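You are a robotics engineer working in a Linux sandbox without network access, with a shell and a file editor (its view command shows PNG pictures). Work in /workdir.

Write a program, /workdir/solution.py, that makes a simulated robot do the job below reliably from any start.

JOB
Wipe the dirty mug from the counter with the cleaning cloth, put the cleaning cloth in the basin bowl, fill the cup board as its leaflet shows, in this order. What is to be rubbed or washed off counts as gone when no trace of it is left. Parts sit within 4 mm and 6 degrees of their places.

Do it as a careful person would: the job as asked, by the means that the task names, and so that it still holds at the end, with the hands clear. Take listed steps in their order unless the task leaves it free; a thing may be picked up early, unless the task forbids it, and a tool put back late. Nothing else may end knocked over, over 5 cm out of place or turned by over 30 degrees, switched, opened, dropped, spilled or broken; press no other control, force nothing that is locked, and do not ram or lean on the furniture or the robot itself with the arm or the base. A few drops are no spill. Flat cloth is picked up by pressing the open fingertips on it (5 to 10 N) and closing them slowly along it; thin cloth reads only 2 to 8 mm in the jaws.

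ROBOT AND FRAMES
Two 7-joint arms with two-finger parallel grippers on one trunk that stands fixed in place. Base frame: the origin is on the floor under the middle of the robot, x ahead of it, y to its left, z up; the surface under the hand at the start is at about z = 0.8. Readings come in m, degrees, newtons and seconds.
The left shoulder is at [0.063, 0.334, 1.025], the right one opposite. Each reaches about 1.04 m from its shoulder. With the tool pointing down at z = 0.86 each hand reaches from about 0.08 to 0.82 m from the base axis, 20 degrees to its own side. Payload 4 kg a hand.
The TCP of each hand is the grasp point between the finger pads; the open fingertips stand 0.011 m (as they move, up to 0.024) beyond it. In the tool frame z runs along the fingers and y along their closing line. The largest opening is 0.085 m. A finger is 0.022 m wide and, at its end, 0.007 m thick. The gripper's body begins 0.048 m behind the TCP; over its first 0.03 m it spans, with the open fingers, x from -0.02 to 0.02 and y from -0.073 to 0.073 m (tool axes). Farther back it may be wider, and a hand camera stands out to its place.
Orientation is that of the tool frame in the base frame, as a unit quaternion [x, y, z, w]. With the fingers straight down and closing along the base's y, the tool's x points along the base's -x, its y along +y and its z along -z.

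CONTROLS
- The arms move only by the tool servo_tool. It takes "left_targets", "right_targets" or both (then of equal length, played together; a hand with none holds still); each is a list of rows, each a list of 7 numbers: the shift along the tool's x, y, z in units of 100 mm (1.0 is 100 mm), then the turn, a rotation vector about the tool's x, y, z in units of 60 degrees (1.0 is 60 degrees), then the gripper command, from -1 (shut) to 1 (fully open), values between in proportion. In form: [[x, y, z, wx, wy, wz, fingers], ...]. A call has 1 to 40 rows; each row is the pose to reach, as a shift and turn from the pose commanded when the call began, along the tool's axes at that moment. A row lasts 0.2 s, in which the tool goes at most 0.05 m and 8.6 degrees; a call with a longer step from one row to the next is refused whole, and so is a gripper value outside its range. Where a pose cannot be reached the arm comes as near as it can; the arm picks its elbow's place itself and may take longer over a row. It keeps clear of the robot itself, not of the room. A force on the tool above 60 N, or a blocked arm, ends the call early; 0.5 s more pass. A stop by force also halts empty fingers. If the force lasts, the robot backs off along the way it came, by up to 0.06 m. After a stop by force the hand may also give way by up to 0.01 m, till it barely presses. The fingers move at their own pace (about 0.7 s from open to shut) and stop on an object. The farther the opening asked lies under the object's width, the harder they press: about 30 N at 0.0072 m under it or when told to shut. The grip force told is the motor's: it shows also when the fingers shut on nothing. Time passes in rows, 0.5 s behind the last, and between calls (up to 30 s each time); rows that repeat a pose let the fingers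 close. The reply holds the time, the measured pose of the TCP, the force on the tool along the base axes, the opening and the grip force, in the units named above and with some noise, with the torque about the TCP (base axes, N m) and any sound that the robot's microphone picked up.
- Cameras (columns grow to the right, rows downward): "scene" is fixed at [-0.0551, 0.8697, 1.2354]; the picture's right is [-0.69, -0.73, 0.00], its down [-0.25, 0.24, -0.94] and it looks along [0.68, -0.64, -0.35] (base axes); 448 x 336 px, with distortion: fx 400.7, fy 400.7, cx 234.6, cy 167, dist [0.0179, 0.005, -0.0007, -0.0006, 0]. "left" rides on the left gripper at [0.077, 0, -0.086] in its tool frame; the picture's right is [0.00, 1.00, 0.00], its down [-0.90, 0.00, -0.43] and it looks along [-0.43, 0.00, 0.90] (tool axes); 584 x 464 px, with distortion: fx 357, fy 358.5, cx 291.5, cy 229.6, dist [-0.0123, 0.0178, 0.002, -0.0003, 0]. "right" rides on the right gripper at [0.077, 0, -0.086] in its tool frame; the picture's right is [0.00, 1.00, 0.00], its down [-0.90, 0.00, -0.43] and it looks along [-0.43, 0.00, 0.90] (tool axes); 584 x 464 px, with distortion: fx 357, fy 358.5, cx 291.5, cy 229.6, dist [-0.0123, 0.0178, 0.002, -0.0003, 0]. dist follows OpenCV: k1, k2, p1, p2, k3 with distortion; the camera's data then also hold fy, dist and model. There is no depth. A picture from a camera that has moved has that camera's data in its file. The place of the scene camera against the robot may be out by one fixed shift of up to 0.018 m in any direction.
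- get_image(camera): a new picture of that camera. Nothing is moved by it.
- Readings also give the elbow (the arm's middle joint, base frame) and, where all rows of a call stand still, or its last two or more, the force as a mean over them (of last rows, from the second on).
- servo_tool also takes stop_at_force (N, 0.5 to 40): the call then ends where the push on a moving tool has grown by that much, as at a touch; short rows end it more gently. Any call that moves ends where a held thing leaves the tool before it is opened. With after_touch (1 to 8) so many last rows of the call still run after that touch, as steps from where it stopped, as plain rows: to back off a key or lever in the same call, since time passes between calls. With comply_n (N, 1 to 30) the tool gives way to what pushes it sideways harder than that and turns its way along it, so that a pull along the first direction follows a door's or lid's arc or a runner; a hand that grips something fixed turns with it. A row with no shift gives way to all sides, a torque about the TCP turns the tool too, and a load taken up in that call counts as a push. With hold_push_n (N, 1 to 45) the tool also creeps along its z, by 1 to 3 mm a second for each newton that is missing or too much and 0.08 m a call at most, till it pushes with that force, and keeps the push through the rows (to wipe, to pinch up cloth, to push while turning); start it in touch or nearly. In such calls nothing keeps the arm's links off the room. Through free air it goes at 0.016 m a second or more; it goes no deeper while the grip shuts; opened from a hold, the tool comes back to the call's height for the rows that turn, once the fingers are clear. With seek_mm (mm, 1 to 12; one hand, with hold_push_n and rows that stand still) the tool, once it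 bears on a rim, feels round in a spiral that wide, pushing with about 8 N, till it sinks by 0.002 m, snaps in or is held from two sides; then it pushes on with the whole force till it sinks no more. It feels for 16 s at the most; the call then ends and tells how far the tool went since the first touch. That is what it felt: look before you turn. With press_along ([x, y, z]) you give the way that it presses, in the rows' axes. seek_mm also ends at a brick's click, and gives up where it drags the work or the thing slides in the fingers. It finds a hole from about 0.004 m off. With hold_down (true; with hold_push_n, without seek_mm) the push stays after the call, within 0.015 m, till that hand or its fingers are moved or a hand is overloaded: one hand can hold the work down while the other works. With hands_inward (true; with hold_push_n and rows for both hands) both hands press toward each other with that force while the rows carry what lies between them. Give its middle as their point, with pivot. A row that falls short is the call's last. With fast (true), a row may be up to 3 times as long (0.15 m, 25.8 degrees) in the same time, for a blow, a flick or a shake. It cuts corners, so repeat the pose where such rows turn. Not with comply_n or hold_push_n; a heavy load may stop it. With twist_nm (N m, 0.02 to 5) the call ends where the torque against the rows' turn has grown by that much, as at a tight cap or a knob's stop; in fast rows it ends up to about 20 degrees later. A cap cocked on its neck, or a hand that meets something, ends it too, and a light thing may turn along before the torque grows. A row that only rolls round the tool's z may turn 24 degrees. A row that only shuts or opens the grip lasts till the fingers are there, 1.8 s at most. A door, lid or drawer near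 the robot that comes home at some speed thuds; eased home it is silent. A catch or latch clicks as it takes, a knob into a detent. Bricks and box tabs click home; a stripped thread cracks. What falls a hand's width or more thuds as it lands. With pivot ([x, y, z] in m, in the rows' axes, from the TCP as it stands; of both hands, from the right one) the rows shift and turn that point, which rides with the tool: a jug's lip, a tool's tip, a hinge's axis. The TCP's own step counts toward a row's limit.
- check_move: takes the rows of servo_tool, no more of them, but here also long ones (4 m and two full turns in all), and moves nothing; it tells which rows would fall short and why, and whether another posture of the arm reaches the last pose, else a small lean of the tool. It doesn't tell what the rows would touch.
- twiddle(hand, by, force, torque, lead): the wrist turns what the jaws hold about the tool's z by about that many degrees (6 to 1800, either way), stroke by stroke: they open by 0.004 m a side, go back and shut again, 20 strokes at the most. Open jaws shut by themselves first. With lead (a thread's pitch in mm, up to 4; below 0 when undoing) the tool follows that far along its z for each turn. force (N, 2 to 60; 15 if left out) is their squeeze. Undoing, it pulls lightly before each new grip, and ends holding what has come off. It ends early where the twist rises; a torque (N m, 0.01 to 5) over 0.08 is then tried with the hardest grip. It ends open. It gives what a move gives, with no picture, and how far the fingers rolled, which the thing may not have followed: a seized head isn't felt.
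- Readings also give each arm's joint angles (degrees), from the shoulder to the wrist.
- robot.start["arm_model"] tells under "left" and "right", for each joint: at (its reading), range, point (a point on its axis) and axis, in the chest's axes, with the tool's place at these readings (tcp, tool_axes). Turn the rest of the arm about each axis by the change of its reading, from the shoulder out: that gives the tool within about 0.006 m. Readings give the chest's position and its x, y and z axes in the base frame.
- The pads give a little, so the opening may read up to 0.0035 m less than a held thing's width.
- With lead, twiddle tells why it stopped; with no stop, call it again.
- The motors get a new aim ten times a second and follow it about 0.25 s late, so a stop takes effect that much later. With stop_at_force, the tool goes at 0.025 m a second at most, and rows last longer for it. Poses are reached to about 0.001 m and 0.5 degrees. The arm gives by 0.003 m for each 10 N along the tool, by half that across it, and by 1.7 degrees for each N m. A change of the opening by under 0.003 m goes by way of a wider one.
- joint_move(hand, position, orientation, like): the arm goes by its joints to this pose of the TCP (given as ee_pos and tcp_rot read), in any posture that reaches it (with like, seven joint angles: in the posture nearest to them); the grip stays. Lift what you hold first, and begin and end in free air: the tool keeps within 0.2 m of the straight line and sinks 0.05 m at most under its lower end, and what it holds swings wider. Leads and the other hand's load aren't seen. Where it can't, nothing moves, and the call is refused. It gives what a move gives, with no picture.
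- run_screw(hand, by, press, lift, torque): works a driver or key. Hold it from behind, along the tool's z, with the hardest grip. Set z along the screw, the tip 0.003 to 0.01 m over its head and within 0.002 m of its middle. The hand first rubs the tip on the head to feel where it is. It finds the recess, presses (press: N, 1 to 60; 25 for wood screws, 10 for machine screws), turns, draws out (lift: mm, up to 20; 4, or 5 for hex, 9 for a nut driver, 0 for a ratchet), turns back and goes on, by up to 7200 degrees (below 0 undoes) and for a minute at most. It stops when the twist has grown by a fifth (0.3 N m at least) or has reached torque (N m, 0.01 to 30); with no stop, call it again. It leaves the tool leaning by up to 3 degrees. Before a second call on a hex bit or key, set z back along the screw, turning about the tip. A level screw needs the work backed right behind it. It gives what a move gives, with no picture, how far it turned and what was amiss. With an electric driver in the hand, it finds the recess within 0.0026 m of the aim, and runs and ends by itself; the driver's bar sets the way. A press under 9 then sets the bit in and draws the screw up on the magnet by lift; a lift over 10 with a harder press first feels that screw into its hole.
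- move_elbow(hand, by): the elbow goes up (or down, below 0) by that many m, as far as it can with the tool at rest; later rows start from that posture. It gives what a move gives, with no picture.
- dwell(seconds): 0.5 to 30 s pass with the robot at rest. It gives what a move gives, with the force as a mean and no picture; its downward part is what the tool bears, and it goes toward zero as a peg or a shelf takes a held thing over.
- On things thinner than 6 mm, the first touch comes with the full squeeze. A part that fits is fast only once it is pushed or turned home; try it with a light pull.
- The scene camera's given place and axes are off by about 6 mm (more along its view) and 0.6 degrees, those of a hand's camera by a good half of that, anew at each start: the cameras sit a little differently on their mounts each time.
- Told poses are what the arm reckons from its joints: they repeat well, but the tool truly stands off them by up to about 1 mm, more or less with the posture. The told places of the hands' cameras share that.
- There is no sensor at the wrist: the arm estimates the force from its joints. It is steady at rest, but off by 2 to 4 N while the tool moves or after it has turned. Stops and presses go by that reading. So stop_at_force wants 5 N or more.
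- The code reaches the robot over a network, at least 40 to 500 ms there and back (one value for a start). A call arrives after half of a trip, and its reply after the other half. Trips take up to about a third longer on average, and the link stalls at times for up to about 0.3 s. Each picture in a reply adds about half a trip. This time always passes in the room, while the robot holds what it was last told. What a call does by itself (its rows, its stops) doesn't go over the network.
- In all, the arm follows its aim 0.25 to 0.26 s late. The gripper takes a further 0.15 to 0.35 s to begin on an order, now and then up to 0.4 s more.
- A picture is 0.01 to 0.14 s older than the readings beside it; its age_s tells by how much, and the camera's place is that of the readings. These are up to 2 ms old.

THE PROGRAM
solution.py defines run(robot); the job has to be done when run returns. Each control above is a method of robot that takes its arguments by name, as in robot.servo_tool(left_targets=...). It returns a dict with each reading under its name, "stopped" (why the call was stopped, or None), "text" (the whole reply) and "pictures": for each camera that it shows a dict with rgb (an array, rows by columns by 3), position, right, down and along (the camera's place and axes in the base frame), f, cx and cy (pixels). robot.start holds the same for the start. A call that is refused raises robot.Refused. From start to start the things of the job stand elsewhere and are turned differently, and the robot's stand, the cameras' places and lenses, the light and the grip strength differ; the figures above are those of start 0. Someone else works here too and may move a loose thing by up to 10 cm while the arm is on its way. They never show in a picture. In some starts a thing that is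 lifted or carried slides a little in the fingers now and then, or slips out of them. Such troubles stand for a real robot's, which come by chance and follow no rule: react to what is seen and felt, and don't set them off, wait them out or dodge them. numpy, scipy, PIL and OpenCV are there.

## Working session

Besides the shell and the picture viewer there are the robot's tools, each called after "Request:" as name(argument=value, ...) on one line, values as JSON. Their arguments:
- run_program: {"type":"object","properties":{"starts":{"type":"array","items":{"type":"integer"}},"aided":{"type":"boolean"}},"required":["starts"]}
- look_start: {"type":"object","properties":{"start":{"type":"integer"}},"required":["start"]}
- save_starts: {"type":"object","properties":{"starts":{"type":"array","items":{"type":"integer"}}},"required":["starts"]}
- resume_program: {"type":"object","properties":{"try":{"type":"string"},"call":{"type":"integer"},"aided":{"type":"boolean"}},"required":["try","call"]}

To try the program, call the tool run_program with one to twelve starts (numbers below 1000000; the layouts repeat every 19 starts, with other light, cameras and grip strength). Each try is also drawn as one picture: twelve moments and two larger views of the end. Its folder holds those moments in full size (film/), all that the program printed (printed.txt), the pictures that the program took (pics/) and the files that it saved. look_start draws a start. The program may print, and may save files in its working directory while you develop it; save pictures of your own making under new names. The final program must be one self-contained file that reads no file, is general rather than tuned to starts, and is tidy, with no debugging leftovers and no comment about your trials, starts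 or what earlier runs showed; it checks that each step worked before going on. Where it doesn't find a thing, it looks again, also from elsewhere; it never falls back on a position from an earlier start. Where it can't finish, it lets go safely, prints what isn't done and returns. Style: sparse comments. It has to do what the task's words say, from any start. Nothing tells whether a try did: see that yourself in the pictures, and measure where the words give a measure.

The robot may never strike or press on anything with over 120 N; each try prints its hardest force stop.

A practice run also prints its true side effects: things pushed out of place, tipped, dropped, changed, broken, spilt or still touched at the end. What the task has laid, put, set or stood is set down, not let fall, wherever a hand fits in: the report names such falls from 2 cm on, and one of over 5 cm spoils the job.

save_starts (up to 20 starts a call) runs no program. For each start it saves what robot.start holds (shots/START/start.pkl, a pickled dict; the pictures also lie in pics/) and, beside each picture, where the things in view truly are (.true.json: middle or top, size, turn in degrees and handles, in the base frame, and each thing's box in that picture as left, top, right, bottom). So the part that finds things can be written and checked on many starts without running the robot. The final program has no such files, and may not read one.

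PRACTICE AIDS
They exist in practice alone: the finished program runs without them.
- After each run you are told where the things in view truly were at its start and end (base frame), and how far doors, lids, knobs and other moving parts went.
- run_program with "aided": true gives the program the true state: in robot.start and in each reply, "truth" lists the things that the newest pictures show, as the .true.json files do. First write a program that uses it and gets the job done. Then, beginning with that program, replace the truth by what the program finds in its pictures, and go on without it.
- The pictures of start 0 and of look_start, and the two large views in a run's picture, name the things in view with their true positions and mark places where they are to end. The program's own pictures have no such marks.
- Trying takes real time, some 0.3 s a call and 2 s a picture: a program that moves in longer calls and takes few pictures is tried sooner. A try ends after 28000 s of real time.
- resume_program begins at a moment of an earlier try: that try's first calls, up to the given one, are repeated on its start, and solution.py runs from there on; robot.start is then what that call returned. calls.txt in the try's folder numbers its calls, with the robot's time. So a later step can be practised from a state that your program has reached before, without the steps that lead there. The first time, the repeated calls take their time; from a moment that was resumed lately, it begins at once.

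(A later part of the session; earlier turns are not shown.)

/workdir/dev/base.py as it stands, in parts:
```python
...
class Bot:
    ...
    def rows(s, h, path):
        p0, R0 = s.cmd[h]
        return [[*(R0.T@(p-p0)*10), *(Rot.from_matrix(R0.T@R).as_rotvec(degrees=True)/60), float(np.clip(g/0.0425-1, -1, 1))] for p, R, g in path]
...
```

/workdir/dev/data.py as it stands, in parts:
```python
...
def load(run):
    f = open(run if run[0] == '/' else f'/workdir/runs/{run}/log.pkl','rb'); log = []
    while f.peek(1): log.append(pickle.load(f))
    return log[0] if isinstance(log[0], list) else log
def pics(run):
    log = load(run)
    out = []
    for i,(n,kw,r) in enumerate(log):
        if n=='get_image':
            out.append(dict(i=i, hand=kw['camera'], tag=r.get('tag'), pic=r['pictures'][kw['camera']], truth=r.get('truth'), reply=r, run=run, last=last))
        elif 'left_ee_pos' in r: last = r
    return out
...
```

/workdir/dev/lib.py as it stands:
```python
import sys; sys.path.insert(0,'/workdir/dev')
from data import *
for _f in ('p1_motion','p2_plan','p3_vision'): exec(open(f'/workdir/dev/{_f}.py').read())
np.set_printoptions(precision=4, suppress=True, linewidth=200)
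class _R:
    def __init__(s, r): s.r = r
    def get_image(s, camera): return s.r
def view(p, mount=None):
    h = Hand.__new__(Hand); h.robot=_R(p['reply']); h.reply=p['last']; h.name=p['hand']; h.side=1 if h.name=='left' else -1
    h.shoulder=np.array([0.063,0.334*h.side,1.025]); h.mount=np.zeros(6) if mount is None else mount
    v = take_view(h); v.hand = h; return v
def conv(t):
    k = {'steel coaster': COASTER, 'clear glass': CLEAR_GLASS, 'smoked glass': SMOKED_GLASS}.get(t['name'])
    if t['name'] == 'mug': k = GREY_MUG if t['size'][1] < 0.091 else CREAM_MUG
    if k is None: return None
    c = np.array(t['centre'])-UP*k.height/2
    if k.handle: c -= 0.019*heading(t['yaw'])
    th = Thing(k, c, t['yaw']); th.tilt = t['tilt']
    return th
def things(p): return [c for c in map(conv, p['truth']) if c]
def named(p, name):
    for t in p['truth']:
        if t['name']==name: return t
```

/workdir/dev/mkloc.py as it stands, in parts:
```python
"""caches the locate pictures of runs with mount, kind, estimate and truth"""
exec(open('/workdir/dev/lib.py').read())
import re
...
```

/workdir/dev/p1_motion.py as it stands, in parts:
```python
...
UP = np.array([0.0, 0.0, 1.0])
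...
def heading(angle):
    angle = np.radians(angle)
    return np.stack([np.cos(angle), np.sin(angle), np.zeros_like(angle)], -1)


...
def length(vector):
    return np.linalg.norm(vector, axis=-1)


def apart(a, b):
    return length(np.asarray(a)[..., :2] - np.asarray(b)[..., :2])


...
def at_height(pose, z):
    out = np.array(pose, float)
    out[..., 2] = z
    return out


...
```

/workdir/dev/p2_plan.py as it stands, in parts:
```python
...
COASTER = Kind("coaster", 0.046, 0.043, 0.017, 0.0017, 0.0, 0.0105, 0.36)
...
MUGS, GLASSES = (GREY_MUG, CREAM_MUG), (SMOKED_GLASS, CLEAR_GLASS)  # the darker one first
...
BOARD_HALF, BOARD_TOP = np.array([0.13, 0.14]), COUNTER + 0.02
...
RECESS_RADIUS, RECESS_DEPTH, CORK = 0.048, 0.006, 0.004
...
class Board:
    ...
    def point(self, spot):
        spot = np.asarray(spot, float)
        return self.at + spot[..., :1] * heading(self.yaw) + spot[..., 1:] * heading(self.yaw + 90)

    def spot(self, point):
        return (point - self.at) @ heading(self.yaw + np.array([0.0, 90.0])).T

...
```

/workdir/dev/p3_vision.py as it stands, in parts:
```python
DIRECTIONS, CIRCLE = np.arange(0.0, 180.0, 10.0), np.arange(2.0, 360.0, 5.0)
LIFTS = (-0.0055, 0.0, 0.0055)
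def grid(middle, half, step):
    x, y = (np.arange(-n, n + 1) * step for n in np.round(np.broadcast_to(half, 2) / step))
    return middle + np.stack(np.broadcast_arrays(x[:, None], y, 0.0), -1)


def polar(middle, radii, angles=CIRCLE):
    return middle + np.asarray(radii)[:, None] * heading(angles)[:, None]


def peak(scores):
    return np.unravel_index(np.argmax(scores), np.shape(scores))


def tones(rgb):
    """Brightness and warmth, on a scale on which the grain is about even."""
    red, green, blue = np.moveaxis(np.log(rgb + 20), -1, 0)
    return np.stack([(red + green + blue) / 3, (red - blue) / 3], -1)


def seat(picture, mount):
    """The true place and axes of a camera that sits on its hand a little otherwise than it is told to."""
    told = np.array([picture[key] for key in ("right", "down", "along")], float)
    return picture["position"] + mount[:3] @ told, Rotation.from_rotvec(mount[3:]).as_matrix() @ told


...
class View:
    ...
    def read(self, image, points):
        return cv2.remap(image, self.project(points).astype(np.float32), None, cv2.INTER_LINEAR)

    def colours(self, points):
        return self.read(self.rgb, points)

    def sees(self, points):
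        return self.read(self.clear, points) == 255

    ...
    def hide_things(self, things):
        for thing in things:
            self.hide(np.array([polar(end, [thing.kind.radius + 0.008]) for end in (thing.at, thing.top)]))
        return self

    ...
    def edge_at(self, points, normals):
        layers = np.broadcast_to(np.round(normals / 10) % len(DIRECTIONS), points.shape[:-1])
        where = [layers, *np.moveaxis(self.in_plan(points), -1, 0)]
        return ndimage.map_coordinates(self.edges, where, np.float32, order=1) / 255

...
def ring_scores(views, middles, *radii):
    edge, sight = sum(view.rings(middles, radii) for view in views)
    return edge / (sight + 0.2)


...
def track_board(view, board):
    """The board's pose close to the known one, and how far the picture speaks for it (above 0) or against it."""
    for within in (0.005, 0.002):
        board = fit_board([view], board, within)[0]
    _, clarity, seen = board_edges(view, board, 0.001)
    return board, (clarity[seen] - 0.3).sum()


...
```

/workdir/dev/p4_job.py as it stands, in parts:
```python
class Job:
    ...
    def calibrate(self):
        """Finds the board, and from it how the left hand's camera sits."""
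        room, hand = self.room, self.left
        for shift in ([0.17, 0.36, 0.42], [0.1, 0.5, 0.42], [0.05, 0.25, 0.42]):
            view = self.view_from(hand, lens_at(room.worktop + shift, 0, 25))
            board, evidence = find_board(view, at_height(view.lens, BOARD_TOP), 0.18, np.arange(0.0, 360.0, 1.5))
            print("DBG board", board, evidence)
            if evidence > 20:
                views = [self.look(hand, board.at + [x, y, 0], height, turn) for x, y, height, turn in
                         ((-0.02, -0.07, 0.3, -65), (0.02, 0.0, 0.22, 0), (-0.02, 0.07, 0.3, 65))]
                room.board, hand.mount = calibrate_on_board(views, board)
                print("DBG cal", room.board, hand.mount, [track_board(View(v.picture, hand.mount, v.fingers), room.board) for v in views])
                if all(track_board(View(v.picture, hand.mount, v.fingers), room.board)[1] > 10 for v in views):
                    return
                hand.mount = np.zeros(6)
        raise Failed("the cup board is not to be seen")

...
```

```bash
cd /workdir; cat > /tmp/a.py <<'E'
exec(open('/workdir/dev/lib.py').read())
K={k.name:k for k in (COASTER,*MUGS,*GLASSES)}
res=[]
def ring(view, middles, radii):
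    return np.array([view.edge_at(middles[..., None, :] + r*heading(CIRCLE), CIRCLE).mean(-1) for r in radii])
for f in sorted(glob.glob('/tmp/loc_013*.pkl')):
    for p in pickle.load(open(f,'rb')):
        if p['hand']!='left' or p['height']>0.2: continue
        k=K[p['kind']]; T=[t for t in things(p) if t.kind is k]
        if not T: continue
        t=min(T,key=lambda t:apart(t.at,p['est']))
        if apart(t.at,p['est'])>0.01 or t.tilt>1: continue
        v=view(p,p['mount']); b=named(p,'cup board'); ref=np.zeros(3); on=t.at[2]>0.81
        if on:
            B=Board(np.array([*b['centre'][:2],BOARD_TOP]),b['yaw']); v2=view(p,p['mount']); v2.__dict__['edges']=v.edges
            B2=track_board(v2.hide_things(things(p)),B)[0]; ref=B2.point(B.spot(t.at))-B.point(B.spot(t.at))
        foot=at_height(p['est'],t.at[2]); feet=grid(foot,0.004,0.00025)
        dr=np.linspace(-.004,.002,25); df=np.linspace(-.003,.003,25)
        rim=ring(v,feet+UP*k.height,k.radius+dr); fl=ring(v,feet+UP*CORK,k.floor+df)
        res.append(dict(run=p['run'],i=p['i'],kind=k.name,on=on,true=t.at+ref,est=p['est'],feet=feet,rim=rim,fl=fl,lens=v.lens))
pickle.dump(res,open('/tmp/res.pkl','wb'))
E
time python3 /tmp/a.py; cat > /tmp/b.py <<'E'
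exec(open('/workdir/dev/lib.py').read())
K={k.name:k for k in (COASTER,*MUGS,*GLASSES)}
res=pickle.load(open('/tmp/res.pkl','rb'))
dr=np.linspace(-.004,.002,25); df=np.linspace(-.003,.003,25)
for kind in K:
  for on in (False,True):
    R=[r for r in res if r['kind']==kind and r['on']==on]
    w=round(K[kind].wall/.00025)
    def E(f): 
        e=np.array([(f(r)-r['true'])[:2]*1000 for r in R]); return '%5.1f %5.1f sd %.1f %.1f max %.1f'%(*e.mean(0),*e.std(0),length(e).max())
    pair=lambda r:(r['rim'][w:]+r['rim'][:-w])[16-w-6:16-w+7].max(0)
    print(kind,on,len(R),'rim r',np.percentile([dr[peak(r['rim'])[0]] for r in R],[10,50,90]),np.median([r['rim'].max() for r in R]).round(2),'floor r',np.percentile([df[peak(r['fl'])[0]] for r in R],[10,50,90]),np.median([r['fl'].max() for r in R]).round(2))
    print('   now  ',E(lambda r:r['est']))
    print('   pair ',E(lambda r:r['feet'][peak(pair(r))]))
    print('   floor',E(lambda r:r['feet'][peak(r['fl'][6:19].max(0))]))
    print('   both ',E(lambda r:r['feet'][peak(pair(r)+r['fl'][6:19].max(0))]))
    print('   both2',E(lambda r:r['feet'][peak(pair(r)+2*r['fl'][6:19].max(0))]))
E
python3 /tmp/b.py
```

```text
coaster False 45 rim r [-0.0015 -0.0003  0.0003] 0.57 floor r [0.0005 0.0007 0.0007] 0.72
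   now    -0.2  -0.2 sd 1.1 0.9 max 3.1
   pair   -0.2  -0.3 sd 1.1 0.9 max 2.6
   floor  -0.2  -0.2 sd 1.1 0.9 max 2.4
   both   -0.2  -0.1 sd 1.1 0.9 max 2.6
   both2  -0.2  -0.1 sd 1.1 0.9 max 2.6
coaster True 46 rim r [-0.0015 -0.0013 -0.0003] 0.6 floor r [0.     0.0005 0.0007] 0.56
   now    -0.1  -0.4 sd 0.6 0.6 max 1.8
   pair   -0.2  -0.3 sd 0.6 0.5 max 1.8
   floor  -0.1  -0.3 sd 0.7 0.6 max 1.9
   both   -0.2  -0.3 sd 0.6 0.5 max 1.9
   both2  -0.2  -0.3 sd 0.6 0.5 max 1.9
grey mug False 95 rim r [-0.003  -0.003   0.0007] 0.77 floor r [0.0003 0.0003 0.0005] 0.71
   now     0.3   1.0 sd 1.2 0.9 max 3.8
   pair    0.0   1.3 sd 1.3 1.1 max 4.2
   floor   0.5   0.9 sd 1.2 1.0 max 4.2
   both    0.3   1.2 sd 1.3 1.1 max 4.3
   both2   0.4   1.2 sd 1.2 1.1 max 4.2
grey mug True 26 rim r [-0.003 -0.003 -0.003] 0.79 floor r [-0.0003  0.      0.0003] 0.75
   now    -0.1  -0.6 sd 1.1 0.8 max 2.9
   pair   -0.2  -0.6 sd 1.2 0.9 max 2.7
   floor   0.2  -0.2 sd 1.1 0.9 max 3.5
   both    0.0  -0.2 sd 1.0 0.8 max 3.0
   both2   0.1  -0.2 sd 1.0 0.8 max 3.0
cream mug False 23 rim r [-0.003  -0.003  -0.0027] 0.76 floor r [0.     0.     0.0003] 0.72
   now    -0.7  -0.0 sd 1.3 1.0 max 2.3
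   pair   -0.8  -0.2 sd 1.4 1.1 max 3.0
   floor  -0.5  -0.1 sd 1.3 1.1 max 2.4
   both   -0.6  -0.1 sd 1.4 1.1 max 2.4
   both2  -0.6  -0.1 sd 1.4 1.1 max 2.4
cream mug True 26 rim r [-0.003  -0.003  -0.0003] 0.59 floor r [0.0014 0.0015 0.0017] 0.45
   now    -0.7  -1.0 sd 0.9 0.9 max 3.9
   pair   -1.3  -1.0 sd 1.0 1.2 max 4.9
   floor  -0.9   0.3 sd 0.9 0.8 max 3.9
   both   -1.1  -0.2 sd 1.0 0.8 max 4.2
   both2  -1.0   0.1 sd 1.0 0.7 max 4.1
smoked glass False 13 rim r [0.0007 0.0007 0.0007] 0.74 floor r [-0.001   0.      0.0003] 0.59
   now    -0.2   0.7 sd 0.9 0.8 max 2.1
   pair   -0.1   0.8 sd 0.9 0.8 max 2.1
   floor  -0.2   0.7 sd 1.1 1.0 max 2.7
   both   -0.1   0.7 sd 0.9 0.8 max 2.1
   both2  -0.1   0.8 sd 0.9 0.9 max 2.2
smoked glass True 23 rim r [-0.0015  0.0005  0.0007] 0.53 floor r [0.     0.     0.0003] 0.65
   now    -0.1  -0.1 sd 0.4 0.7 max 1.6
   pair   -0.1  -0.0 sd 0.4 0.7 max 1.5
   floor  -0.1   0.1 sd 0.5 0.7 max 1.4
   both   -0.1   0.0 sd 0.4 0.7 max 1.5
   both2  -0.2   0.0 sd 0.4 0.7 max 1.5
clear glass False 11 rim r [-0.0003  0.0007  0.001 ] 0.51 floor r [0.     0.0005 0.0007] 0.42
   now    -0.2   0.5 sd 0.8 0.8 max 1.8
   pair   -0.1   0.6 sd 0.8 0.7 max 2.1
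   floor  -0.5   0.7 sd 0.9 0.8 max 2.1
   both   -0.1   0.6 sd 0.8 0.7 max 2.1
   both2  -0.2   0.5 sd 0.8 0.7 max 2.0
clear glass True 34 rim r [-0.004  -0.004  -0.0013] 0.37 floor r [0.     0.     0.0003] 0.55
   now    -0.4  -0.4 sd 1.8 1.4 max 5.4
   pair   -0.1  -0.7 sd 2.1 1.7 max 4.3
   floor  -0.5  -0.1 sd 1.5 0.7 max 3.7
   both   -0.3  -0.2 sd 1.5 0.8 max 3.5
   both2  -0.4  -0.2 sd 1.5 0.7 max 3.5
real	4m49.402s
user	4m46.803s
sys	0m2.244s
```

```bash
cd /workdir; cat > /tmp/b.py <<'E'
exec(open('/workdir/dev/lib.py').read())
K={k.name:k for k in (COASTER,*MUGS,*GLASSES)}
res=pickle.load(open('/tmp/res.pkl','rb'))
last=None
for r in res:
    if not r['on']: continue
    if r['run']!=last: last=r['run']; P={p['i']:p for p in pickle.load(open(f'/tmp/loc_{last}.pkl','rb'))}; print(last)
    p=P[r['i']]; t=min([t for t in things(p) if t.kind.name==r['kind']],key=lambda t:apart(t.at,r['est']))
    w=round(K[r['kind']].wall/.00025); pair=(r['rim'][w:]+r['rim'][:-w])[16-w-6 if w<10 else 0:16-w+7].max(0)
    f=lambda x:'%5.1f %5.1f'%tuple((x-t.at)[:2]*1000)
    if last[9:] in ('4','14','6','9','1'): print('  %3d %-12s'%(r['i'],r['kind']),'board',f(r['true']),'| now',f(r['est']),'| pair',f(r['feet'][peak(pair)]),'| floor',f(r['feet'][peak(r['fl'][6:19].max(0))]),'| lens',f(r['lens']))
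E
python3 /tmp/b.py
```

```text
013_start0
013_start1
  137 coaster      board  -0.6  -0.6 | now  -0.4  -1.5 | pair  -0.7  -1.5 | floor  -0.9  -1.3 | lens  -5.2  -1.7
  152 coaster      board  -0.9  -0.7 | now  -0.6  -1.3 | pair  -0.6  -1.3 | floor  -0.4  -2.0 | lens  -6.4  -2.6
  167 coaster      board  -0.7  -0.5 | now  -1.3  -0.7 | pair  -1.3  -0.5 | floor  -1.3  -0.7 | lens  -5.4  -0.7
  182 coaster      board  -0.6  -1.0 | now  -1.2  -0.8 | pair  -1.0  -0.8 | floor  -1.0  -1.0 | lens  -6.5  -1.8
  197 cream mug    board  -0.1  -0.6 | now  -1.2  -2.2 | pair  -1.2  -2.2 | floor  -1.5  -0.9 | lens  -5.1  -1.8
  226 grey mug     board  -0.6  -0.8 | now  -1.1  -1.6 | pair  -1.1  -1.6 | floor  -1.1  -1.4 | lens  -5.9  -1.4
  255 smoked glass board  -0.6  -1.1 | now  -1.1  -1.1 | pair  -1.1  -1.1 | floor  -0.6  -0.9 | lens  -5.3  -0.5
  284 clear glass  board  -1.0  -0.1 | now  -0.1  -3.2 | pair   1.4  -1.7 | floor  -0.9  -1.5 | lens  -5.0  -0.4
  297 clear glass  board  -0.9   0.0 | now   0.3  -2.3 | pair   1.8  -1.8 | floor  -1.0  -1.3 | lens  -5.2  -1.1
  299 cream mug    board  -0.5  -0.2 | now  -1.1  -2.2 | pair  -1.1  -2.2 | floor  -0.9  -0.9 | lens  -6.0  -3.4
  301 grey mug     board  -1.0  -1.0 | now  -1.3  -1.5 | pair  -1.3  -1.5 | floor  -1.3  -1.5 | lens  -6.2  -1.7
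  303 smoked glass board  -0.7  -0.9 | now  -1.3  -1.2 | pair  -1.1  -1.2 | floor  -0.8  -1.0 | lens  -6.3  -1.2
013_start13
013_start14
  140 coaster      board  -2.3   1.0 | now  -2.5   0.6 | pair  -2.5   0.8 | floor  -2.5   0.6 | lens  -1.3  -1.0
  155 coaster      board  -3.3  -0.1 | now  -1.5  -0.3 | pair  -1.8  -0.0 | floor  -2.3  -0.0 | lens   0.7  -0.2
  170 coaster      board  -2.0  -0.0 | now  -1.6  -0.9 | pair  -1.9  -0.9 | floor  -1.9  -0.2 | lens   0.0  -1.6
  185 coaster      board  -3.1  -0.6 | now  -2.0   0.5 | pair  -2.2   0.3 | floor  -2.2   0.3 | lens   0.7   1.2
  200 cream mug    board  -2.4   0.1 | now  -2.2  -1.5 | pair  -2.2  -1.5 | floor  -2.7  -0.2 | lens   1.6  -3.1
  216 grey mug     board  -2.6  -0.2 | now  -2.1  -0.5 | pair  -2.1  -0.5 | floor  -1.6   0.3 | lens   0.2  -1.3
  231 smoked glass board  -1.9  -0.4 | now  -1.7   0.2 | pair  -1.7   0.4 | floor  -2.0   0.4 | lens   1.9  -0.8
  244 smoked glass board  -2.2  -0.4 | now  -2.1   0.5 | pair  -2.1   0.7 | floor  -2.3   0.7 | lens   1.4  -0.4
  259 clear glass  board  -3.1   0.5 | now  -4.3  -0.9 | pair  -3.5  -2.1 | floor  -2.3  -0.1 | lens   2.1  -0.4
  272 clear glass  board  -2.9   0.3 | now  -4.3  -2.5 | pair  -5.3  -3.0 | floor  -2.3  -0.5 | lens   0.7  -1.0
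  285 clear glass  board  -3.0   0.1 | now  -1.3   1.1 | pair  -0.0  -1.1 | floor  -2.0   0.1 | lens  -0.0  -0.2
  298 clear glass  board  -2.7   0.4 | now  -4.2  -2.3 | pair  -5.0  -2.8 | floor  -2.2  -0.5 | lens   0.6  -0.1
  311 clear glass  board  -3.1   0.0 | now  -2.6   0.3 | pair  -0.6  -1.2 | floor  -2.6   0.1 | lens   0.2  -0.7
  313 cream mug    board   1.1   0.5 | now  -2.2  -1.6 | pair  -2.2  -1.6 | floor  -2.7  -0.3 | lens  -0.3  -1.9
  315 grey mug     board  -2.3   0.1 | now  -2.0  -0.4 | pair  -2.0  -0.4 | floor  -1.5   0.4 | lens  -0.1  -0.7
  317 smoked glass board  -1.9  -0.4 | now  -1.8   0.4 | pair  -1.8   0.6 | floor  -1.8   0.6 | lens  -0.3   0.4
013_start16
013_start21
013_start3
013_start37
013_start4
  130 coaster      board   0.6   0.2 | now   0.2  -0.5 | pair   0.2  -0.3 | floor  -1.0  -0.7 | lens  98.1 -43.2
  149 coaster      board   1.3   0.5 | now   0.7   0.5 | pair   0.7   0.5 | floor   0.2   0.5 | lens  -2.4   0.5
  167 coaster      board   0.2   1.2 | now   0.0   1.1 | pair  -0.2   1.1 | floor   1.2   2.4 | lens -37.9 -51.1
  169 coaster      board   1.1   0.8 | now   0.4   0.2 | pair   0.4   0.5 | floor   0.1   0.2 | lens  -1.5   0.8
  182 coaster      board   0.2   1.3 | now   0.0  -0.2 | pair   0.0  -0.2 | floor   0.2   0.3 | lens  -1.5  -1.0
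  197 coaster      board   1.4   1.4 | now   1.0  -0.2 | pair   0.8  -0.2 | floor   0.8   0.3 | lens  -1.4  -1.9
  212 cream mug    board   1.9   0.7 | now   0.4  -0.6 | pair   0.4  -0.6 | floor   0.6   0.7 | lens  -0.4  -0.9
  225 cream mug    board   2.1   0.8 | now   0.9  -0.1 | pair   0.9  -0.1 | floor   0.9   1.4 | lens  -0.9  -0.6
  256 grey mug     board  -1.9  -0.3 | now   1.0   0.2 | pair   1.0   0.2 | floor   1.5   0.7 | lens   1.3  -2.3
  269 grey mug     board  -1.6  -0.6 | now   0.7  -0.3 | pair   0.7  -0.3 | floor   1.2   0.2 | lens  -1.4  -2.3
  298 smoked glass board   0.6   1.2 | now   0.1   0.3 | pair   0.1   0.3 | floor   0.1   0.5 | lens  -0.9  -0.4
  327 clear glass  board   3.4   0.1 | now   0.7   0.5 | pair   1.0   0.5 | floor   0.7   0.7 | lens  -0.0  -0.7
  340 clear glass  board   3.2  -0.0 | now   3.2   1.0 | pair   4.2   1.2 | floor  -0.0   0.5 | lens  -2.4  -1.0
  353 clear glass  board   3.4   0.2 | now  -0.2   0.1 | pair   0.0   0.1 | floor  -0.2   0.3 | lens  -2.1  -1.2
  366 clear glass  board   2.8   0.4 | now   3.7   2.3 | pair   3.0   2.5 | floor   0.7   1.6 | lens  -1.9  -0.8
  379 clear glass  board   3.4   0.1 | now  -1.8   1.4 | pair   1.2   0.9 | floor   0.7   1.2 | lens  -0.1  -1.6
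  392 clear glass  board   3.5   0.2 | now   1.8   1.2 | pair   1.6   1.7 | floor   0.3   1.0 | lens  -2.5  -0.3
  415 clear glass  board   3.1   0.0 | now   0.0   0.9 | pair   2.8   1.1 | floor   0.0   1.1 | lens  -1.6  -0.9
  417 cream mug    board   2.2   0.2 | now   0.8  -0.2 | pair   0.8  -0.2 | floor   0.8   1.3 | lens  -1.3  -0.4
  419 grey mug     board  -0.0  -1.2 | now   1.0  -0.3 | pair   1.0  -0.3 | floor   1.5   0.4 | lens  -2.1  -0.4
  421 smoked glass board   0.9   0.9 | now   0.0   0.0 | pair   0.2   0.0 | floor   0.5   0.3 | lens  -2.6   0.7
013_start6
  124 coaster      board  -0.6  -1.6 | now   0.1  -1.8 | pair   0.1  -1.5 | floor  -0.4  -1.8 | lens  -0.3  -1.9
  139 coaster      board  -0.2  -1.6 | now   0.6  -1.1 | pair   0.6  -1.1 | floor   0.1  -0.9 | lens   0.3  -1.2
  154 coaster      board  -0.2  -1.8 | now  -0.1  -2.3 | pair  -0.3  -1.8 | floor  -0.1  -1.8 | lens  -1.3  -1.7
  169 coaster      board  -0.3  -1.5 | now  -0.5  -0.9 | pair  -0.5  -0.9 | floor   0.0  -0.9 | lens  -1.7  -1.4
  184 cream mug    board   1.9  -0.2 | now   0.1  -2.4 | pair  -0.2  -2.4 | floor  -0.2  -0.9 | lens  -0.6  -1.5
  197 cream mug    board   2.0  -1.0 | now   0.2  -2.3 | pair   0.2  -2.3 | floor  -0.3  -0.5 | lens   0.4  -1.4
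  226 grey mug     board  -0.1  -1.1 | now  -0.5  -2.5 | pair  -0.5  -2.5 | floor  -0.3  -2.0 | lens  -1.0  -3.4
  255 smoked glass board  -0.3  -1.3 | now  -0.1  -1.3 | pair  -0.1  -1.1 | floor  -0.3  -1.1 | lens   0.5  -1.4
  284 clear glass  board  -0.2  -1.4 | now   1.8  -1.2 | pair   3.6   0.0 | floor   0.0  -1.2 | lens  -0.1   0.0
  297 clear glass  board   0.0  -1.4 | now   3.3  -0.3 | pair   4.0  -1.0 | floor  -0.2  -1.5 | lens   0.6  -1.9
  310 clear glass  board  -0.4  -1.1 | now  -0.6  -1.3 | pair  -0.4  -1.3 | floor  -0.9  -1.1 | lens   0.2  -1.8
  312 cream mug    board   1.3  -0.1 | now   0.2  -2.4 | pair   0.2  -2.4 | floor  -0.1  -0.9 | lens   0.1  -2.6
  314 grey mug     board   0.0  -1.0 | now  -0.3  -2.5 | pair  -0.3  -2.5 | floor  -0.1  -2.0 | lens  -0.8  -2.3
  316 smoked glass board   0.1  -1.4 | now   0.1  -1.3 | pair   0.1  -1.1 | floor   0.1  -1.1 | lens  -0.2  -0.4
013_start9
  240 coaster      board  -0.8   0.6 | now  -0.4  -0.3 | pair  -0.7  -0.3 | floor  -1.2  -0.3 | lens  -2.5  -2.1
  255 coaster      board  -0.1   0.6 | now  -0.4  -0.9 | pair  -0.7  -0.9 | floor  -0.9  -0.6 | lens  -3.7  -0.7
  270 coaster      board  -0.9  -0.8 | now  -0.9  -1.3 | pair  -0.9  -1.3 | floor  -1.1  -1.3 | lens  -4.1  -1.7
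  285 coaster      board  -0.1  -0.4 | now  -0.6  -1.0 | pair  -0.9  -1.0 | floor  -0.6  -0.5 | lens  -3.5  -1.8
  300 cream mug    board  -0.4   0.1 | now  -0.9  -1.3 | pair  -0.9  -1.3 | floor  -0.4  -0.0 | lens  -4.0  -1.3
  316 grey mug     board  -0.2   0.2 | now  -0.6  -1.2 | pair  -0.6  -1.2 | floor  -0.1  -0.9 | lens  -2.4  -1.6
  329 grey mug     board  -0.3   0.4 | now  -1.4  -1.6 | pair  -1.4  -1.6 | floor  -1.1  -1.1 | lens  -5.4  -2.9
  358 clear glass  board  -0.6  -0.5 | now  -3.5  -1.7 | pair  -3.3  -3.4 | floor  -0.8  -0.2 | lens  -3.9  -0.1
  371 clear glass  board  -0.6  -0.3 | now   0.3  -2.8 | pair  -3.7  -3.3 | floor  -0.2  -1.1 | lens  -3.3  -1.2
  384 clear glass  board  -0.7  -0.4 | now   0.1  -1.6 | pair  -2.1  -3.1 | floor  -0.9  -0.9 | lens  -3.9  -0.4
  413 smoked glass board   0.0  -0.3 | now  -0.2  -0.8 | pair  -0.2  -0.8 | floor   0.0  -0.5 | lens  -1.1  -0.9
  426 smoked glass board  -0.1  -0.5 | now  -0.3  -0.8 | pair  -0.3  -0.8 | floor  -0.0  -0.8 | lens  -3.2   0.0
  428 cream mug    board  -1.0   1.0 | now  -1.0  -1.1 | pair  -1.0  -1.1 | floor  -1.2   0.2 | lens  -4.9  -0.5
  430 grey mug     board  -0.5   0.3 | now  -1.4  -1.7 | pair  -1.4  -1.7 | floor  -1.1  -1.2 | lens  -5.2  -2.1
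  432 clear glass  board  -0.8  -0.6 | now   0.0   0.5 | pair   1.0  -3.2 | floor  -1.0  -1.0 | lens  -3.2  -2.3
```

```bash
cd /workdir; cat > /tmp/c.py <<'E'
exec(open('/workdir/dev/lib.py').read())
import re
res=pickle.load(open('/tmp/res.pkl','rb'))
for run in sorted(set(r['run'] for r in res)):
    P = {p['i']: p for p in pics(run)}; out=[]
    E=[]
    for r in res:
        if r['run']==run and r['on']:
            p=P[r['i']]; t=min([t for t in things(p) if t.kind.name==r['kind']],key=lambda t:apart(t.at,r['est']))
            E.append((r['feet'][peak(r['fl'][6:19].max(0))]-t.at)[:2]*1000)
    if not E: continue
    m0=np.median(E,0); hi=[];lo=[];tr=[]
    for line in open(f'/workdir/runs/{run}/printed.txt'):
        m = re.match(r'#(\d+) pic', line)
        if m: last = P[int(m[1])]
        m = re.match(r'DBG see board Board\(at=array\(\[(.*?)\]\), yaw=(.*?)\) (\S+)', line)
        if m:
            b=named(last,'cup board'); e=(np.array(m[1].split(','),float)[:2]-b['centre'][:2])*1000-m0
            (hi if last['tag'].endswith('see_board') else lo).append('%.1f,%.1f(%d)'%(*e,float(m[3]))); tr.append((*b['centre'][:2],b['yaw']))
    print(run,'floor err',m0.round(1),'sd',np.std(E,0).round(1),'truth',list(dict.fromkeys(tr)));print('   hi',' '.join(hi));print('   lo',' '.join(lo))
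E
python3 /tmp/c.py
```

```text
013_start0 floor err [0.2 1.1] sd [0.5 0.4] truth [(0.613, 0.404, -90.0)]
   hi 0.6,-0.0(94)
   lo 0.6,0.1(26) 0.1,-0.0(26) 0.2,0.4(19) 0.5,0.6(17) 0.2,0.4(22) -0.3,-0.3(12) 0.5,0.3(17) 0.3,0.1(19) 0.3,0.3(17) 0.6,1.7(12) -0.0,-0.2(12) 0.2,1.2(13)
013_start1 floor err [-0.9 -1.2] sd [0.3 0.4] truth [(0.756, 0.372, -86.0), (0.736, 0.401, -86.0), (0.725, 0.401, -86.0)]
   hi 0.6,0.3(113) 0.7,0.3(110) 0.9,0.3(111)
   lo 1.0,0.7(39) 0.8,0.3(40) 0.1,0.3(33) 0.2,0.2(26) 0.0,0.8(24) 0.4,0.3(17) 0.4,0.8(20) 0.2,0.0(15) 0.0,0.3(21) 0.2,1.3(16) 0.3,1.8(15) 0.4,1.0(11) -0.1,0.2(13) 0.0,0.3(18)
013_start13 floor err [-0.6 -1.6] sd [0.4 0.7] truth [(0.699, 0.442, -93.0), (0.684, 0.462, -93.0)]
   hi -0.2,0.8(109) -0.5,0.4(106)
   lo 0.6,1.2(42) -0.1,-0.3(27) -1.2,0.2(28) -0.3,0.6(23) -1.1,1.0(21) -0.5,-0.1(24) -0.8,0.1(11) -0.6,0.4(22) -0.5,0.2(22) -1.0,0.7(24) -1.0,0.9(23) 0.6,1.9(10) -0.6,-0.0(7) -0.3,-0.2(18) -0.4,-0.0(17)
013_start14 floor err [-2.3  0.1] sd [0.3 0.4] truth [(0.682, 0.381, -87.0), (0.682, 0.4, -87.0), (0.682, 0.406, -88.0)]
   hi 0.3,-0.6(113) -0.1,-0.1(113) -0.2,-0.4(110)
   lo 0.7,-0.3(44) 0.3,-0.2(42) -0.3,0.7(25) -0.7,-0.5(26) -0.2,0.1(24) -0.7,-0.6(17) -0.6,0.3(19) -0.5,-0.3(16) 0.1,-0.4(22) -0.3,-0.4(22) -0.6,0.6(15) -0.5,0.8(15) -0.6,0.8(15) -0.4,0.6(15) -0.7,0.6(15) -0.5,1.2(10) -0.1,0.1(13) 0.0,-0.2(17)
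013_start16 floor err [-0.1 -1.5] sd [0.3 0.5] truth [(0.701, 0.37, -83.0), (0.702, 0.396, -83.0)]
   hi 0.4,0.3(111) 0.6,-0.3(112)
   lo 0.6,-0.2(43) 0.9,0.7(31) 0.2,0.3(25) 1.0,-0.2(22) 0.2,-0.6(16) -0.8,0.3(20) -0.1,0.5(21) -0.4,0.5(19) 0.9,0.4(17) 1.0,-0.4(22) 1.0,-0.3(21) 0.2,0.4(17) 0.2,-0.1(15) -0.1,1.0(12) 0.9,0.4(12) 1.0,0.2(15)
013_start21 floor err [0.5 1.6] sd [0.4 0.4] truth [(0.65, 0.279, -87.0), (0.65, 0.301, -87.0)]
   hi 0.6,0.4(107) 0.8,0.8(112)
   lo 1.0,0.5(40) -0.2,0.1(26) 1.0,-0.4(26) 0.2,1.0(22) 1.1,0.8(16) 1.2,0.7(19) 0.2,-0.6(7) 0.1,-0.3(8) 0.5,0.8(21) 1.1,1.6(17) 1.0,0.6(13) -0.0,-0.3(7) 0.1,0.5(18)
013_start3 floor err [-1.6  0.2] sd [0.6 0.6] truth [(0.587, 0.433, 93.0)]
   hi 0.4,-0.2(107)
   lo -0.1,-0.6(34) 1.0,-0.8(23) 0.1,0.1(25) 0.8,-0.5(18) 0.2,-0.3(14) 0.6,0.8(7) 0.4,-0.5(33) 0.4,-0.6(32) 0.8,-0.2(20) 0.6,0.0(9) 0.6,0.8(5) 0.4,-0.6(28)
013_start37 floor err [-0.9  0.8] sd [0.4 0.4] truth [(0.624, 0.373, -89.0), (0.624, 0.407, -89.0)]
   hi 0.3,0.2(108) 0.6,-0.4(108)
   lo 0.6,0.0(43) -0.1,0.3(26) -0.3,-0.6(23) 0.3,-0.3(24) -0.3,-0.2(16) -0.4,0.4(22) 0.5,-0.2(27) 0.6,-0.3(21) -0.0,-0.5(25) -0.2,-0.3(14) 0.3,-1.2(9) -0.0,-0.2(12) 0.1,-0.4(20)
013_start4 floor err [0.6 0.5] sd [0.6 0.6] truth [(0.72, 0.269, -87.0), (0.7, 0.304, -87.0)]
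   hi 1.1,0.3(109) 1.3,0.7(112)
   lo 0.8,0.5(40) -0.3,-0.0(23) 1.0,-0.2(26) 0.4,0.5(30) -0.6,1.0(17) 1.1,1.2(16) 0.9,0.3(18) 0.6,-0.0(19) 0.1,-0.3(7) -0.1,-0.5(7) -0.1,0.8(15) 1.0,0.8(13) 0.8,0.9(13) 1.1,1.5(13) 0.8,1.2(12) 1.1,1.7(13) 1.3,1.8(13) 0.9,1.7(13) 1.3,0.2(11) 0.1,-0.5(7) 0.1,0.5(12)
013_start6 floor err [-0.1 -1.1] sd [0.2 0.5] truth [(0.69, 0.261, -75.0), (0.69, 0.283, -75.0)]
   hi 0.5,-0.2(105) 0.7,-0.5(106)
   lo 0.7,-0.7(35) -0.2,-0.0(24) -0.6,-0.3(27) 0.3,-0.9(21) -0.4,-0.7(19) -0.2,-0.4(21) -0.4,-0.1(22) 0.0,-0.4(9) 0.2,-0.6(21) -0.3,-0.7(21) 0.0,-0.7(22) -0.4,-0.4(21) -0.3,-0.1(10) 0.0,-0.4(6) 0.6,-0.7(17)
013_start9 floor err [-0.9 -0.8] sd [0.4 0.4] truth [(0.711, 0.274, -91.0), (0.707, 0.309, -92.0)]
   hi 1.1,0.7(102) 1.3,0.8(92)
   lo 1.2,0.6(43) 0.4,1.1(30) 0.2,0.7(22) 0.0,0.1(22) 0.6,0.6(17) 0.2,1.1(17) 0.6,0.9(10) 0.6,1.1(11) 0.2,0.3(21) 0.1,0.3(21) 0.1,0.4(21) 0.8,0.7(18) 0.7,0.5(17) 0.5,-0.1(9) 0.6,0.9(9) 0.0,0.2(13)
```

```bash
cd /workdir; cat > /tmp/b.py <<'E'
exec(open('/workdir/dev/lib.py').read())
K={k.name:k for k in (COASTER,*MUGS,*GLASSES)}
res=pickle.load(open('/tmp/res.pkl','rb'))
last=None; rows=[]
V={'floor':lambda r,w:r['fl'][8:21].max(0),'f+.5r':lambda r,w:r['fl'][8:21].max(0)+.5*r['rim'][max(16-w-1,0):21].max(0),'f+r':lambda r,w:r['fl'][8:21].max(0)+r['rim'][max(16-w-1,0):21].max(0),
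 'f+.5outer':lambda r,w:r['fl'][8:21].max(0)+.5*r['rim'][12:25].max(0),'f+outer':lambda r,w:r['fl'][8:21].max(0)+r['rim'][12:25].max(0),'coarse f+.5outer':lambda r,w:r['fl'][8:21:2].max(0)+.5*r['rim'][12:25:2].max(0)}
for r in res:
    if not r['on']: continue
    if r['run']!=last: last=r['run']; P={p['i']:p for p in pickle.load(open(f'/tmp/loc_{last}.pkl','rb'))}
    p=P[r['i']]; t=min([t for t in things(p) if t.kind.name==r['kind']],key=lambda t:apart(t.at,r['est']))
    w=round(K[r['kind']].wall/.00025)
    rows.append((last,r['kind'],{n:(r['feet'][peak(f(r,w))]-t.at)[:2]*1000 for n,f in V.items()}))
med={run:np.median([x[2]['floor'] for x in rows if x[0]==run],0) for run in set(x[0] for x in rows)}
for k in K:
    for n in V:
        e=np.array([x[2][n]-med[x[0]] for x in rows if x[1]==k]); print('%-13s %-17s %5.1f %5.1f sd %.1f %.1f max %.1f'%(k,n,*e.mean(0),*e.std(0),length(e).max()))
E
python3 /tmp/b.py
cat > /tmp/d.py <<'E'
exec(open('/workdir/dev/lib.py').read())
out=[]
for run in sys.argv[1:]:
  import re
  mount=np.array(re.search(r'DBG cal Board.*?\) \[(.*?)\]',open(f'/workdir/runs/{run}/printed.txt').read())[1].split(),float)
  for p in pics(run):
    b=named(p,'cup board')
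    if p['hand']!='left' or p['tag'].endswith('carry'): continue
    v=view(p,mount); T=things(p); C=[]
    if b:
        B=Board(np.array([*b['centre'][:2],BOARD_TOP]),b['yaw'])
        C=[('empty',B.seat(COASTER,i)) for i in range(4) if all(apart(t.at,B.seat(COASTER,i))>0.09 for t in T)]
    C+=[('coaster',t.at) for t in T if t.kind is COASTER and t.tilt<2 and all(apart(t.at,c.at)>0.06 for c in T if c.kind is not COASTER)]
    for lab,at in C:
        h=v.lens[2]-at[2]-0.017
        if apart(at,v.lens)>0.75*h or v.sees(polar(at,[.046])).mean()<.5: continue
        feet=grid(at,0.012,0.001); k=COASTER
        rim=np.array([ring_scores([v],feet+UP*(l+k.height),k.radius,k.radius-k.wall) for l in LIFTS]); fl=np.array([ring_scores([v],feet+UP*(l+CORK),k.floor) for l in LIFTS])
        s=.65*rim+.35*fl; i=peak(s)
        out.append((lab,run,p['i'],h,apart(at,v.lens),s.max(),rim[i],fl[i],np.sqrt(rim*fl).max(),np.minimum(rim,fl).max()))
pickle.dump(out,open(f'/tmp/co_{sys.argv[1]}.pkl','wb'))
E
python3 /tmp/d.py 013_start4 013_start37 013_start3 & python3 /tmp/d.py 013_start14 013_start9 013_start1; wait
cat > /tmp/e.py <<'E'
import pickle,glob,numpy as np
np.set_printoptions(precision=2,suppress=True)
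O=sum([pickle.load(open(f,'rb')) for f in glob.glob('/tmp/co_*.pkl')],[])
for lo,hi,c in((0,.2,1),(0,.2,0),(.2,.35,0),(.35,1,0)):
  for lab in('empty','coaster'):
    A=np.array([o[5:] for o in O if o[0]==lab and lo<o[3]<=hi and (o[4]<.02 or not c)])
    if len(A): print(lo,hi,c,lab,len(A),'min',A.min(0),'med',np.median(A,0),'max',A.max(0))
E
python3 /tmp/e.py
```

```text
coaster       floor              -0.0  -0.1 sd 0.5 0.6 max 2.1
coaster       f+.5r              -0.1  -0.2 sd 0.4 0.5 max 2.1
coaster       f+r                -0.1  -0.3 sd 0.4 0.5 max 1.4
coaster       f+.5outer           0.0  -0.3 sd 0.5 0.6 max 2.1
coaster       f+outer             0.1  -0.4 sd 0.5 0.6 max 2.2
coaster       coarse f+.5outer    0.1  -0.3 sd 0.5 0.6 max 2.1
grey mug      floor               0.3  -0.2 sd 0.4 0.4 max 1.2
grey mug      f+.5r               0.1  -0.5 sd 0.4 0.4 max 1.3
grey mug      f+r                 0.0  -0.5 sd 0.4 0.4 max 1.5
grey mug      f+.5outer           0.1  -0.5 sd 0.4 0.4 max 1.3
grey mug      f+outer             0.1  -0.5 sd 0.4 0.4 max 1.5
grey mug      coarse f+.5outer    0.1  -0.5 sd 0.4 0.4 max 1.3
cream mug     floor              -0.1   0.5 sd 0.3 0.5 max 1.6
cream mug     f+.5r              -0.3   0.6 sd 0.4 0.5 max 1.9
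cream mug     f+r                -0.2  -0.0 sd 0.6 0.7 max 1.7
cream mug     f+.5outer          -0.3   1.0 sd 0.4 0.5 max 2.2
cream mug     f+outer            -0.3   1.0 sd 0.4 0.7 max 2.5
cream mug     coarse f+.5outer   -0.3   1.0 sd 0.4 0.6 max 2.2
smoked glass  floor               0.1   0.1 sd 0.3 0.5 max 1.1
smoked glass  f+.5r               0.0   0.1 sd 0.3 0.4 max 0.9
smoked glass  f+r                 0.1   0.1 sd 0.3 0.4 max 1.0
smoked glass  f+.5outer           0.0   0.1 sd 0.4 0.4 max 0.9
smoked glass  f+outer             0.0   0.0 sd 0.4 0.5 max 1.2
smoked glass  coarse f+.5outer    0.1   0.1 sd 0.4 0.5 max 0.9
clear glass   floor              -0.1   0.0 sd 0.4 0.4 max 1.0
clear glass   f+.5r              -0.0   0.0 sd 0.3 0.4 max 1.0
clear glass   f+r                -0.0   0.0 sd 0.4 0.4 max 1.2
clear glass   f+.5outer          -0.1  -0.0 sd 0.3 0.4 max 0.9
clear glass   f+outer            -0.0  -0.0 sd 0.4 0.4 max 1.0
clear glass   coarse f+.5outer   -0.1   0.0 sd 0.3 0.4 max 0.9
0 0.2 1 empty 2 min [0.35 0.51 0.04 0.22 0.2 ] med [0.37 0.55 0.05 0.22 0.2 ] max [0.39 0.58 0.05 0.22 0.2 ]
0 0.2 1 coaster 49 min [0.35 0.34 0.18 0.36 0.33] med [0.45 0.5  0.37 0.44 0.4 ] max [0.49 0.6  0.51 0.49 0.49]
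0 0.2 0 empty 20 min [0.27 0.36 0.04 0.22 0.18] med [0.35 0.49 0.08 0.24 0.2 ] max [0.4  0.58 0.13 0.28 0.25]
0 0.2 0 coaster 94 min [0.29 0.3  0.14 0.28 0.25] med [0.43 0.48 0.31 0.4  0.35] max [0.49 0.61 0.51 0.49 0.49]
0.2 0.35 0 empty 131 min [0.21 0.31 0.02 0.15 0.11] med [0.44 0.59 0.18 0.33 0.25] max [0.49 0.65 0.28 0.39 0.33]
0.2 0.35 0 coaster 49 min [0.35 0.43 0.12 0.26 0.22] med [0.44 0.51 0.28 0.4  0.34] max [0.5  0.61 0.42 0.47 0.42]
0.35 1 0 empty 48 min [0.35 0.48 0.08 0.28 0.23] med [0.44 0.56 0.21 0.36 0.28] max [0.49 0.64 0.32 0.41 0.36]
0.35 1 0 coaster 65 min [0.4  0.44 0.1  0.29 0.28] med [0.49 0.55 0.34 0.45 0.39] max [0.56 0.65 0.61 0.54 0.53]
```

```bash
cd /workdir; cat > /tmp/d.py <<'E'
exec(open('/workdir/dev/lib.py').read())
out=[]
def ring(view, middles, radii):
    return np.max([view.edge_at(middles[..., None, :] + r*heading(CIRCLE), CIRCLE).mean(-1) for r in radii],0)
for run in sys.argv[1:]:
  import re
  mount=np.array(re.search(r'DBG cal Board.*?\) \[(.*?)\]',open(f'/workdir/runs/{run}/printed.txt').read())[1].split(),float)
  for p in pics(run):
    b=named(p,'cup board')
    if p['hand']!='left' or p['tag'].endswith('carry') or not b: continue
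    v=view(p,mount); T=things(p); C=[]
    B=Board(np.array([*b['centre'][:2],BOARD_TOP]),b['yaw'])
    C=[('empty',B.seat(COASTER,i)) for i in range(4) if all(apart(t.at,B.seat(COASTER,i))>0.09 for t in T)]
    C+=[('coaster',t.at) for t in T if t.kind is COASTER and t.at[2]>.81 and t.tilt<2 and all(apart(t.at,c.at)>0.06 for c in T if c.kind is not COASTER)]
    for lab,at in C:
        h=v.lens[2]-at[2]-0.017; sees=v.sees(polar(at,[.046])).mean()
        if apart(at,v.lens)>0.9*h or sees<.3 or h>.36: continue
        k=COASTER; f=ring(v,grid(at+UP*CORK,0.003,0.0005),(0.0425,0.043,0.0435,0.044)).max()
        t=tones(v.colours(polar(at+UP*k.height,[0.02,0.03,0.036,0.043,0.053])))
        s=v.sees(polar(at+UP*k.height,[0.02,0.03,0.036,0.043,0.053])).all(1)
        d=np.median(t[s,2]-t[s,4],0); band=np.median(np.abs(t[s,3]-t[s,2]),0)
        out.append((lab,run,p['i'],h,apart(at,v.lens),f,f/(sees+.2),d[0],d[1]*10,band[0],band[1]*10))
pickle.dump(out,open(f'/tmp/co_{sys.argv[1]}.pkl','wb'))
E
rm /tmp/co_*; python3 /tmp/d.py 013_start4 013_start37 013_start3 012_start0 012_start5 & python3 /tmp/d.py 013_start14 013_start9 013_start1 012_start11 012_start14; wait; python3 /tmp/e.py
```

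```text
0 0.2 1 empty 2 min [0.23 0.19 0.05 0.05 0.42 0.31] med [0.23 0.19 0.05 0.06 0.46 0.31] max [0.24 0.2  0.05 0.08 0.5  0.32]
0 0.2 1 coaster 41 min [ 0.42  0.35 -0.46 -0.05  0.12  0.17] med [ 0.56  0.47 -0.4   0.04  0.17  0.42] max [ 0.68  0.57 -0.28  0.18  0.28  0.97]
0 0.2 0 empty 71 min [0.11 0.19  nan  nan  nan  nan] med [0.22 0.26  nan  nan  nan  nan] max [0.28 0.38  nan  nan  nan  nan]
0 0.2 0 coaster 73 min [0.14 0.21  nan  nan  nan  nan] med [0.48 0.4   nan  nan  nan  nan] max [0.68 0.57  nan  nan  nan  nan]
0.2 0.35 0 empty 220 min [0.09 0.16  nan  nan  nan  nan] med [0.3  0.27  nan  nan  nan  nan] max [0.41 0.37  nan  nan  nan  nan]
0.2 0.35 0 coaster 98 min [0.09 0.17  nan  nan  nan  nan] med [0.39 0.33  nan  nan  nan  nan] max [0.57 0.48  nan  nan  nan  nan]
numpy/_core/fromnumeric.py:3860: RuntimeWarning: Mean of empty slice.
  return _methods._mean(a, axis=axis, dtype=dtype,
numpy/_core/_methods.py:136: RuntimeWarning: invalid value encountered in divide
  ret = um.true_divide(
numpy/_core/fromnumeric.py:3860: RuntimeWarning: Mean of empty slice.
  return _methods._mean(a, axis=axis, dtype=dtype,
numpy/_core/_methods.py:136: RuntimeWarning: invalid value encountered in divide
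  ret = um.true_divide(
```

```bash
cd /workdir; sed -i 's/A.min(0)/np.nanmin(A,0)/; s/A.max(0)/np.nanmax(A,0)/; s/np.median(A,0)/np.nanmedian(A,0)/' /tmp/e.py; python3 /tmp/e.py; python3 - <<'E'
import pickle,glob,numpy as np
O=sum([pickle.load(open(f,'rb')) for f in glob.glob('/tmp/co_*.pkl')],[])
for lab in ('empty','coaster'):
    print(lab,np.nanpercentile([o[7] for o in O if o[0]==lab],[0,1,5,25,50,75,95,99,100]).round(2))
print([ (o[1],o[2],round(o[3],2),round(o[4],2),round(o[7],2)) for o in O if o[0]=='coaster' and o[7]>-.15])
print([ (o[1],o[2],round(o[3],2),round(o[4],2),round(o[7],2)) for o in O if o[0]=='empty' and o[7]<-.1])
E
```

```text
0 0.2 1 empty 2 min [0.23 0.19 0.05 0.05 0.42 0.31] med [0.23 0.19 0.05 0.06 0.46 0.31] max [0.24 0.2  0.05 0.08 0.5  0.32]
0 0.2 1 coaster 41 min [ 0.42  0.35 -0.46 -0.05  0.12  0.17] med [ 0.56  0.47 -0.4   0.04  0.17  0.42] max [ 0.68  0.57 -0.28  0.18  0.28  0.97]
0 0.2 0 empty 71 min [ 0.11  0.19 -0.12 -0.18  0.04  0.03] med [0.22 0.26 0.07 0.02 0.08 0.1 ] max [0.28 0.38 0.21 0.35 0.5  0.36]
0 0.2 0 coaster 73 min [ 0.14  0.21 -0.56 -0.23  0.05  0.14] med [ 0.48  0.4  -0.39  0.08  0.14  0.39] max [ 0.68  0.57 -0.01  0.85  0.28  1.13]
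0.2 0.35 0 empty 220 min [ 0.09  0.16 -0.24 -0.1   0.02  0.03] med [ 0.3   0.27 -0.01  0.01  0.12  0.14] max [0.41 0.37 0.08 0.2  0.22 0.3 ]
0.2 0.35 0 coaster 98 min [ 0.09  0.17 -0.53 -0.35  0.05  0.1 ] med [ 0.39  0.33 -0.36  0.23  0.13  0.78] max [0.57 0.48 0.04 0.75 0.28 1.53]
empty [-0.24 -0.13 -0.09 -0.02 -0.    0.04  0.12  0.15  0.21]
coaster [-0.56 -0.49 -0.45 -0.4  -0.37 -0.21 -0.08 -0.02  0.04]
[('013_start9', 255, np.float64(0.18), np.float64(0.14), np.float32(-0.08)), ('013_start9', 285, np.float64(0.18), np.float64(0.14), np.float32(-0.01)), ('013_start1', 197, np.float64(0.24), np.float64(0.19), np.float32(-0.14)), ('012_start11', 188, np.float64(0.17), np.float64(0.14), np.float32(-0.11)), ('012_start14', 185, np.float64(0.17), np.float64(0.14), np.float32(-0.04)), ('012_start14', 200, np.float64(0.25), np.float64(0.19), np.float32(-0.07)), ('012_start14', 213, np.float64(0.24), np.float64(0.19), np.float32(-0.04)), ('012_start14', 226, np.float64(0.25), np.float64(0.19), np.float32(-0.05)), ('013_start4', 171, np.float64(0.12), np.float64(0.09), np.float32(-0.14)), ('013_start4', 197, np.float64(0.16), np.float64(0.13), np.float32(-0.14)), ('013_start37', 149, np.float64(0.17), np.float64(0.14), np.float32(-0.11)), ('013_start37', 199, np.float64(0.18), np.float64(0.14), np.float32(-0.08)), ('013_start3', 260, np.float64(0.25), np.float64(0.19), np.float32(0.04)), ('013_start3', 275, np.float64(0.25), np.float64(0.19), np.float32(-0.15)), ('012_start0', 178, np.float64(0.18), np.float64(0.13), np.float32(-0.1)), ('012_start0', 208, np.float64(0.18), np.float64(0.13), np.float32(-0.04)), ('012_start5', 203, np.float64(0.24), np.float64(0.19), np.float32(-0.15)), ('012_start5', 229, np.float64(0.24), np.float64(0.19), np.float32(-0.03))]
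[('013_start14', 31, np.float64(0.34), np.float64(0.16), np.float32(-0.17)), ('013_start1', 21, np.float64(0.21), np.float64(0.1), np.float32(-0.11)), ('012_start11', 21, np.float64(0.21), np.float64(0.1), np.float32(-0.1)), ('012_start14', 31, np.float64(0.34), np.float64(0.16), np.float32(-0.24)), ('012_start14', 102, np.float64(0.15), np.float64(0.1), np.float32(-0.12)), ('013_start4', 21, np.float64(0.2), np.float64(0.1), np.float32(-0.11)), ('013_start4', 31, np.float64(0.33), np.float64(0.15), np.float32(-0.17)), ('013_start37', 21, np.float64(0.21), np.float64(0.1), np.float32(-0.12)), ('013_start37', 109, np.float64(0.15), np.float64(0.1), np.float32(-0.12))]
```

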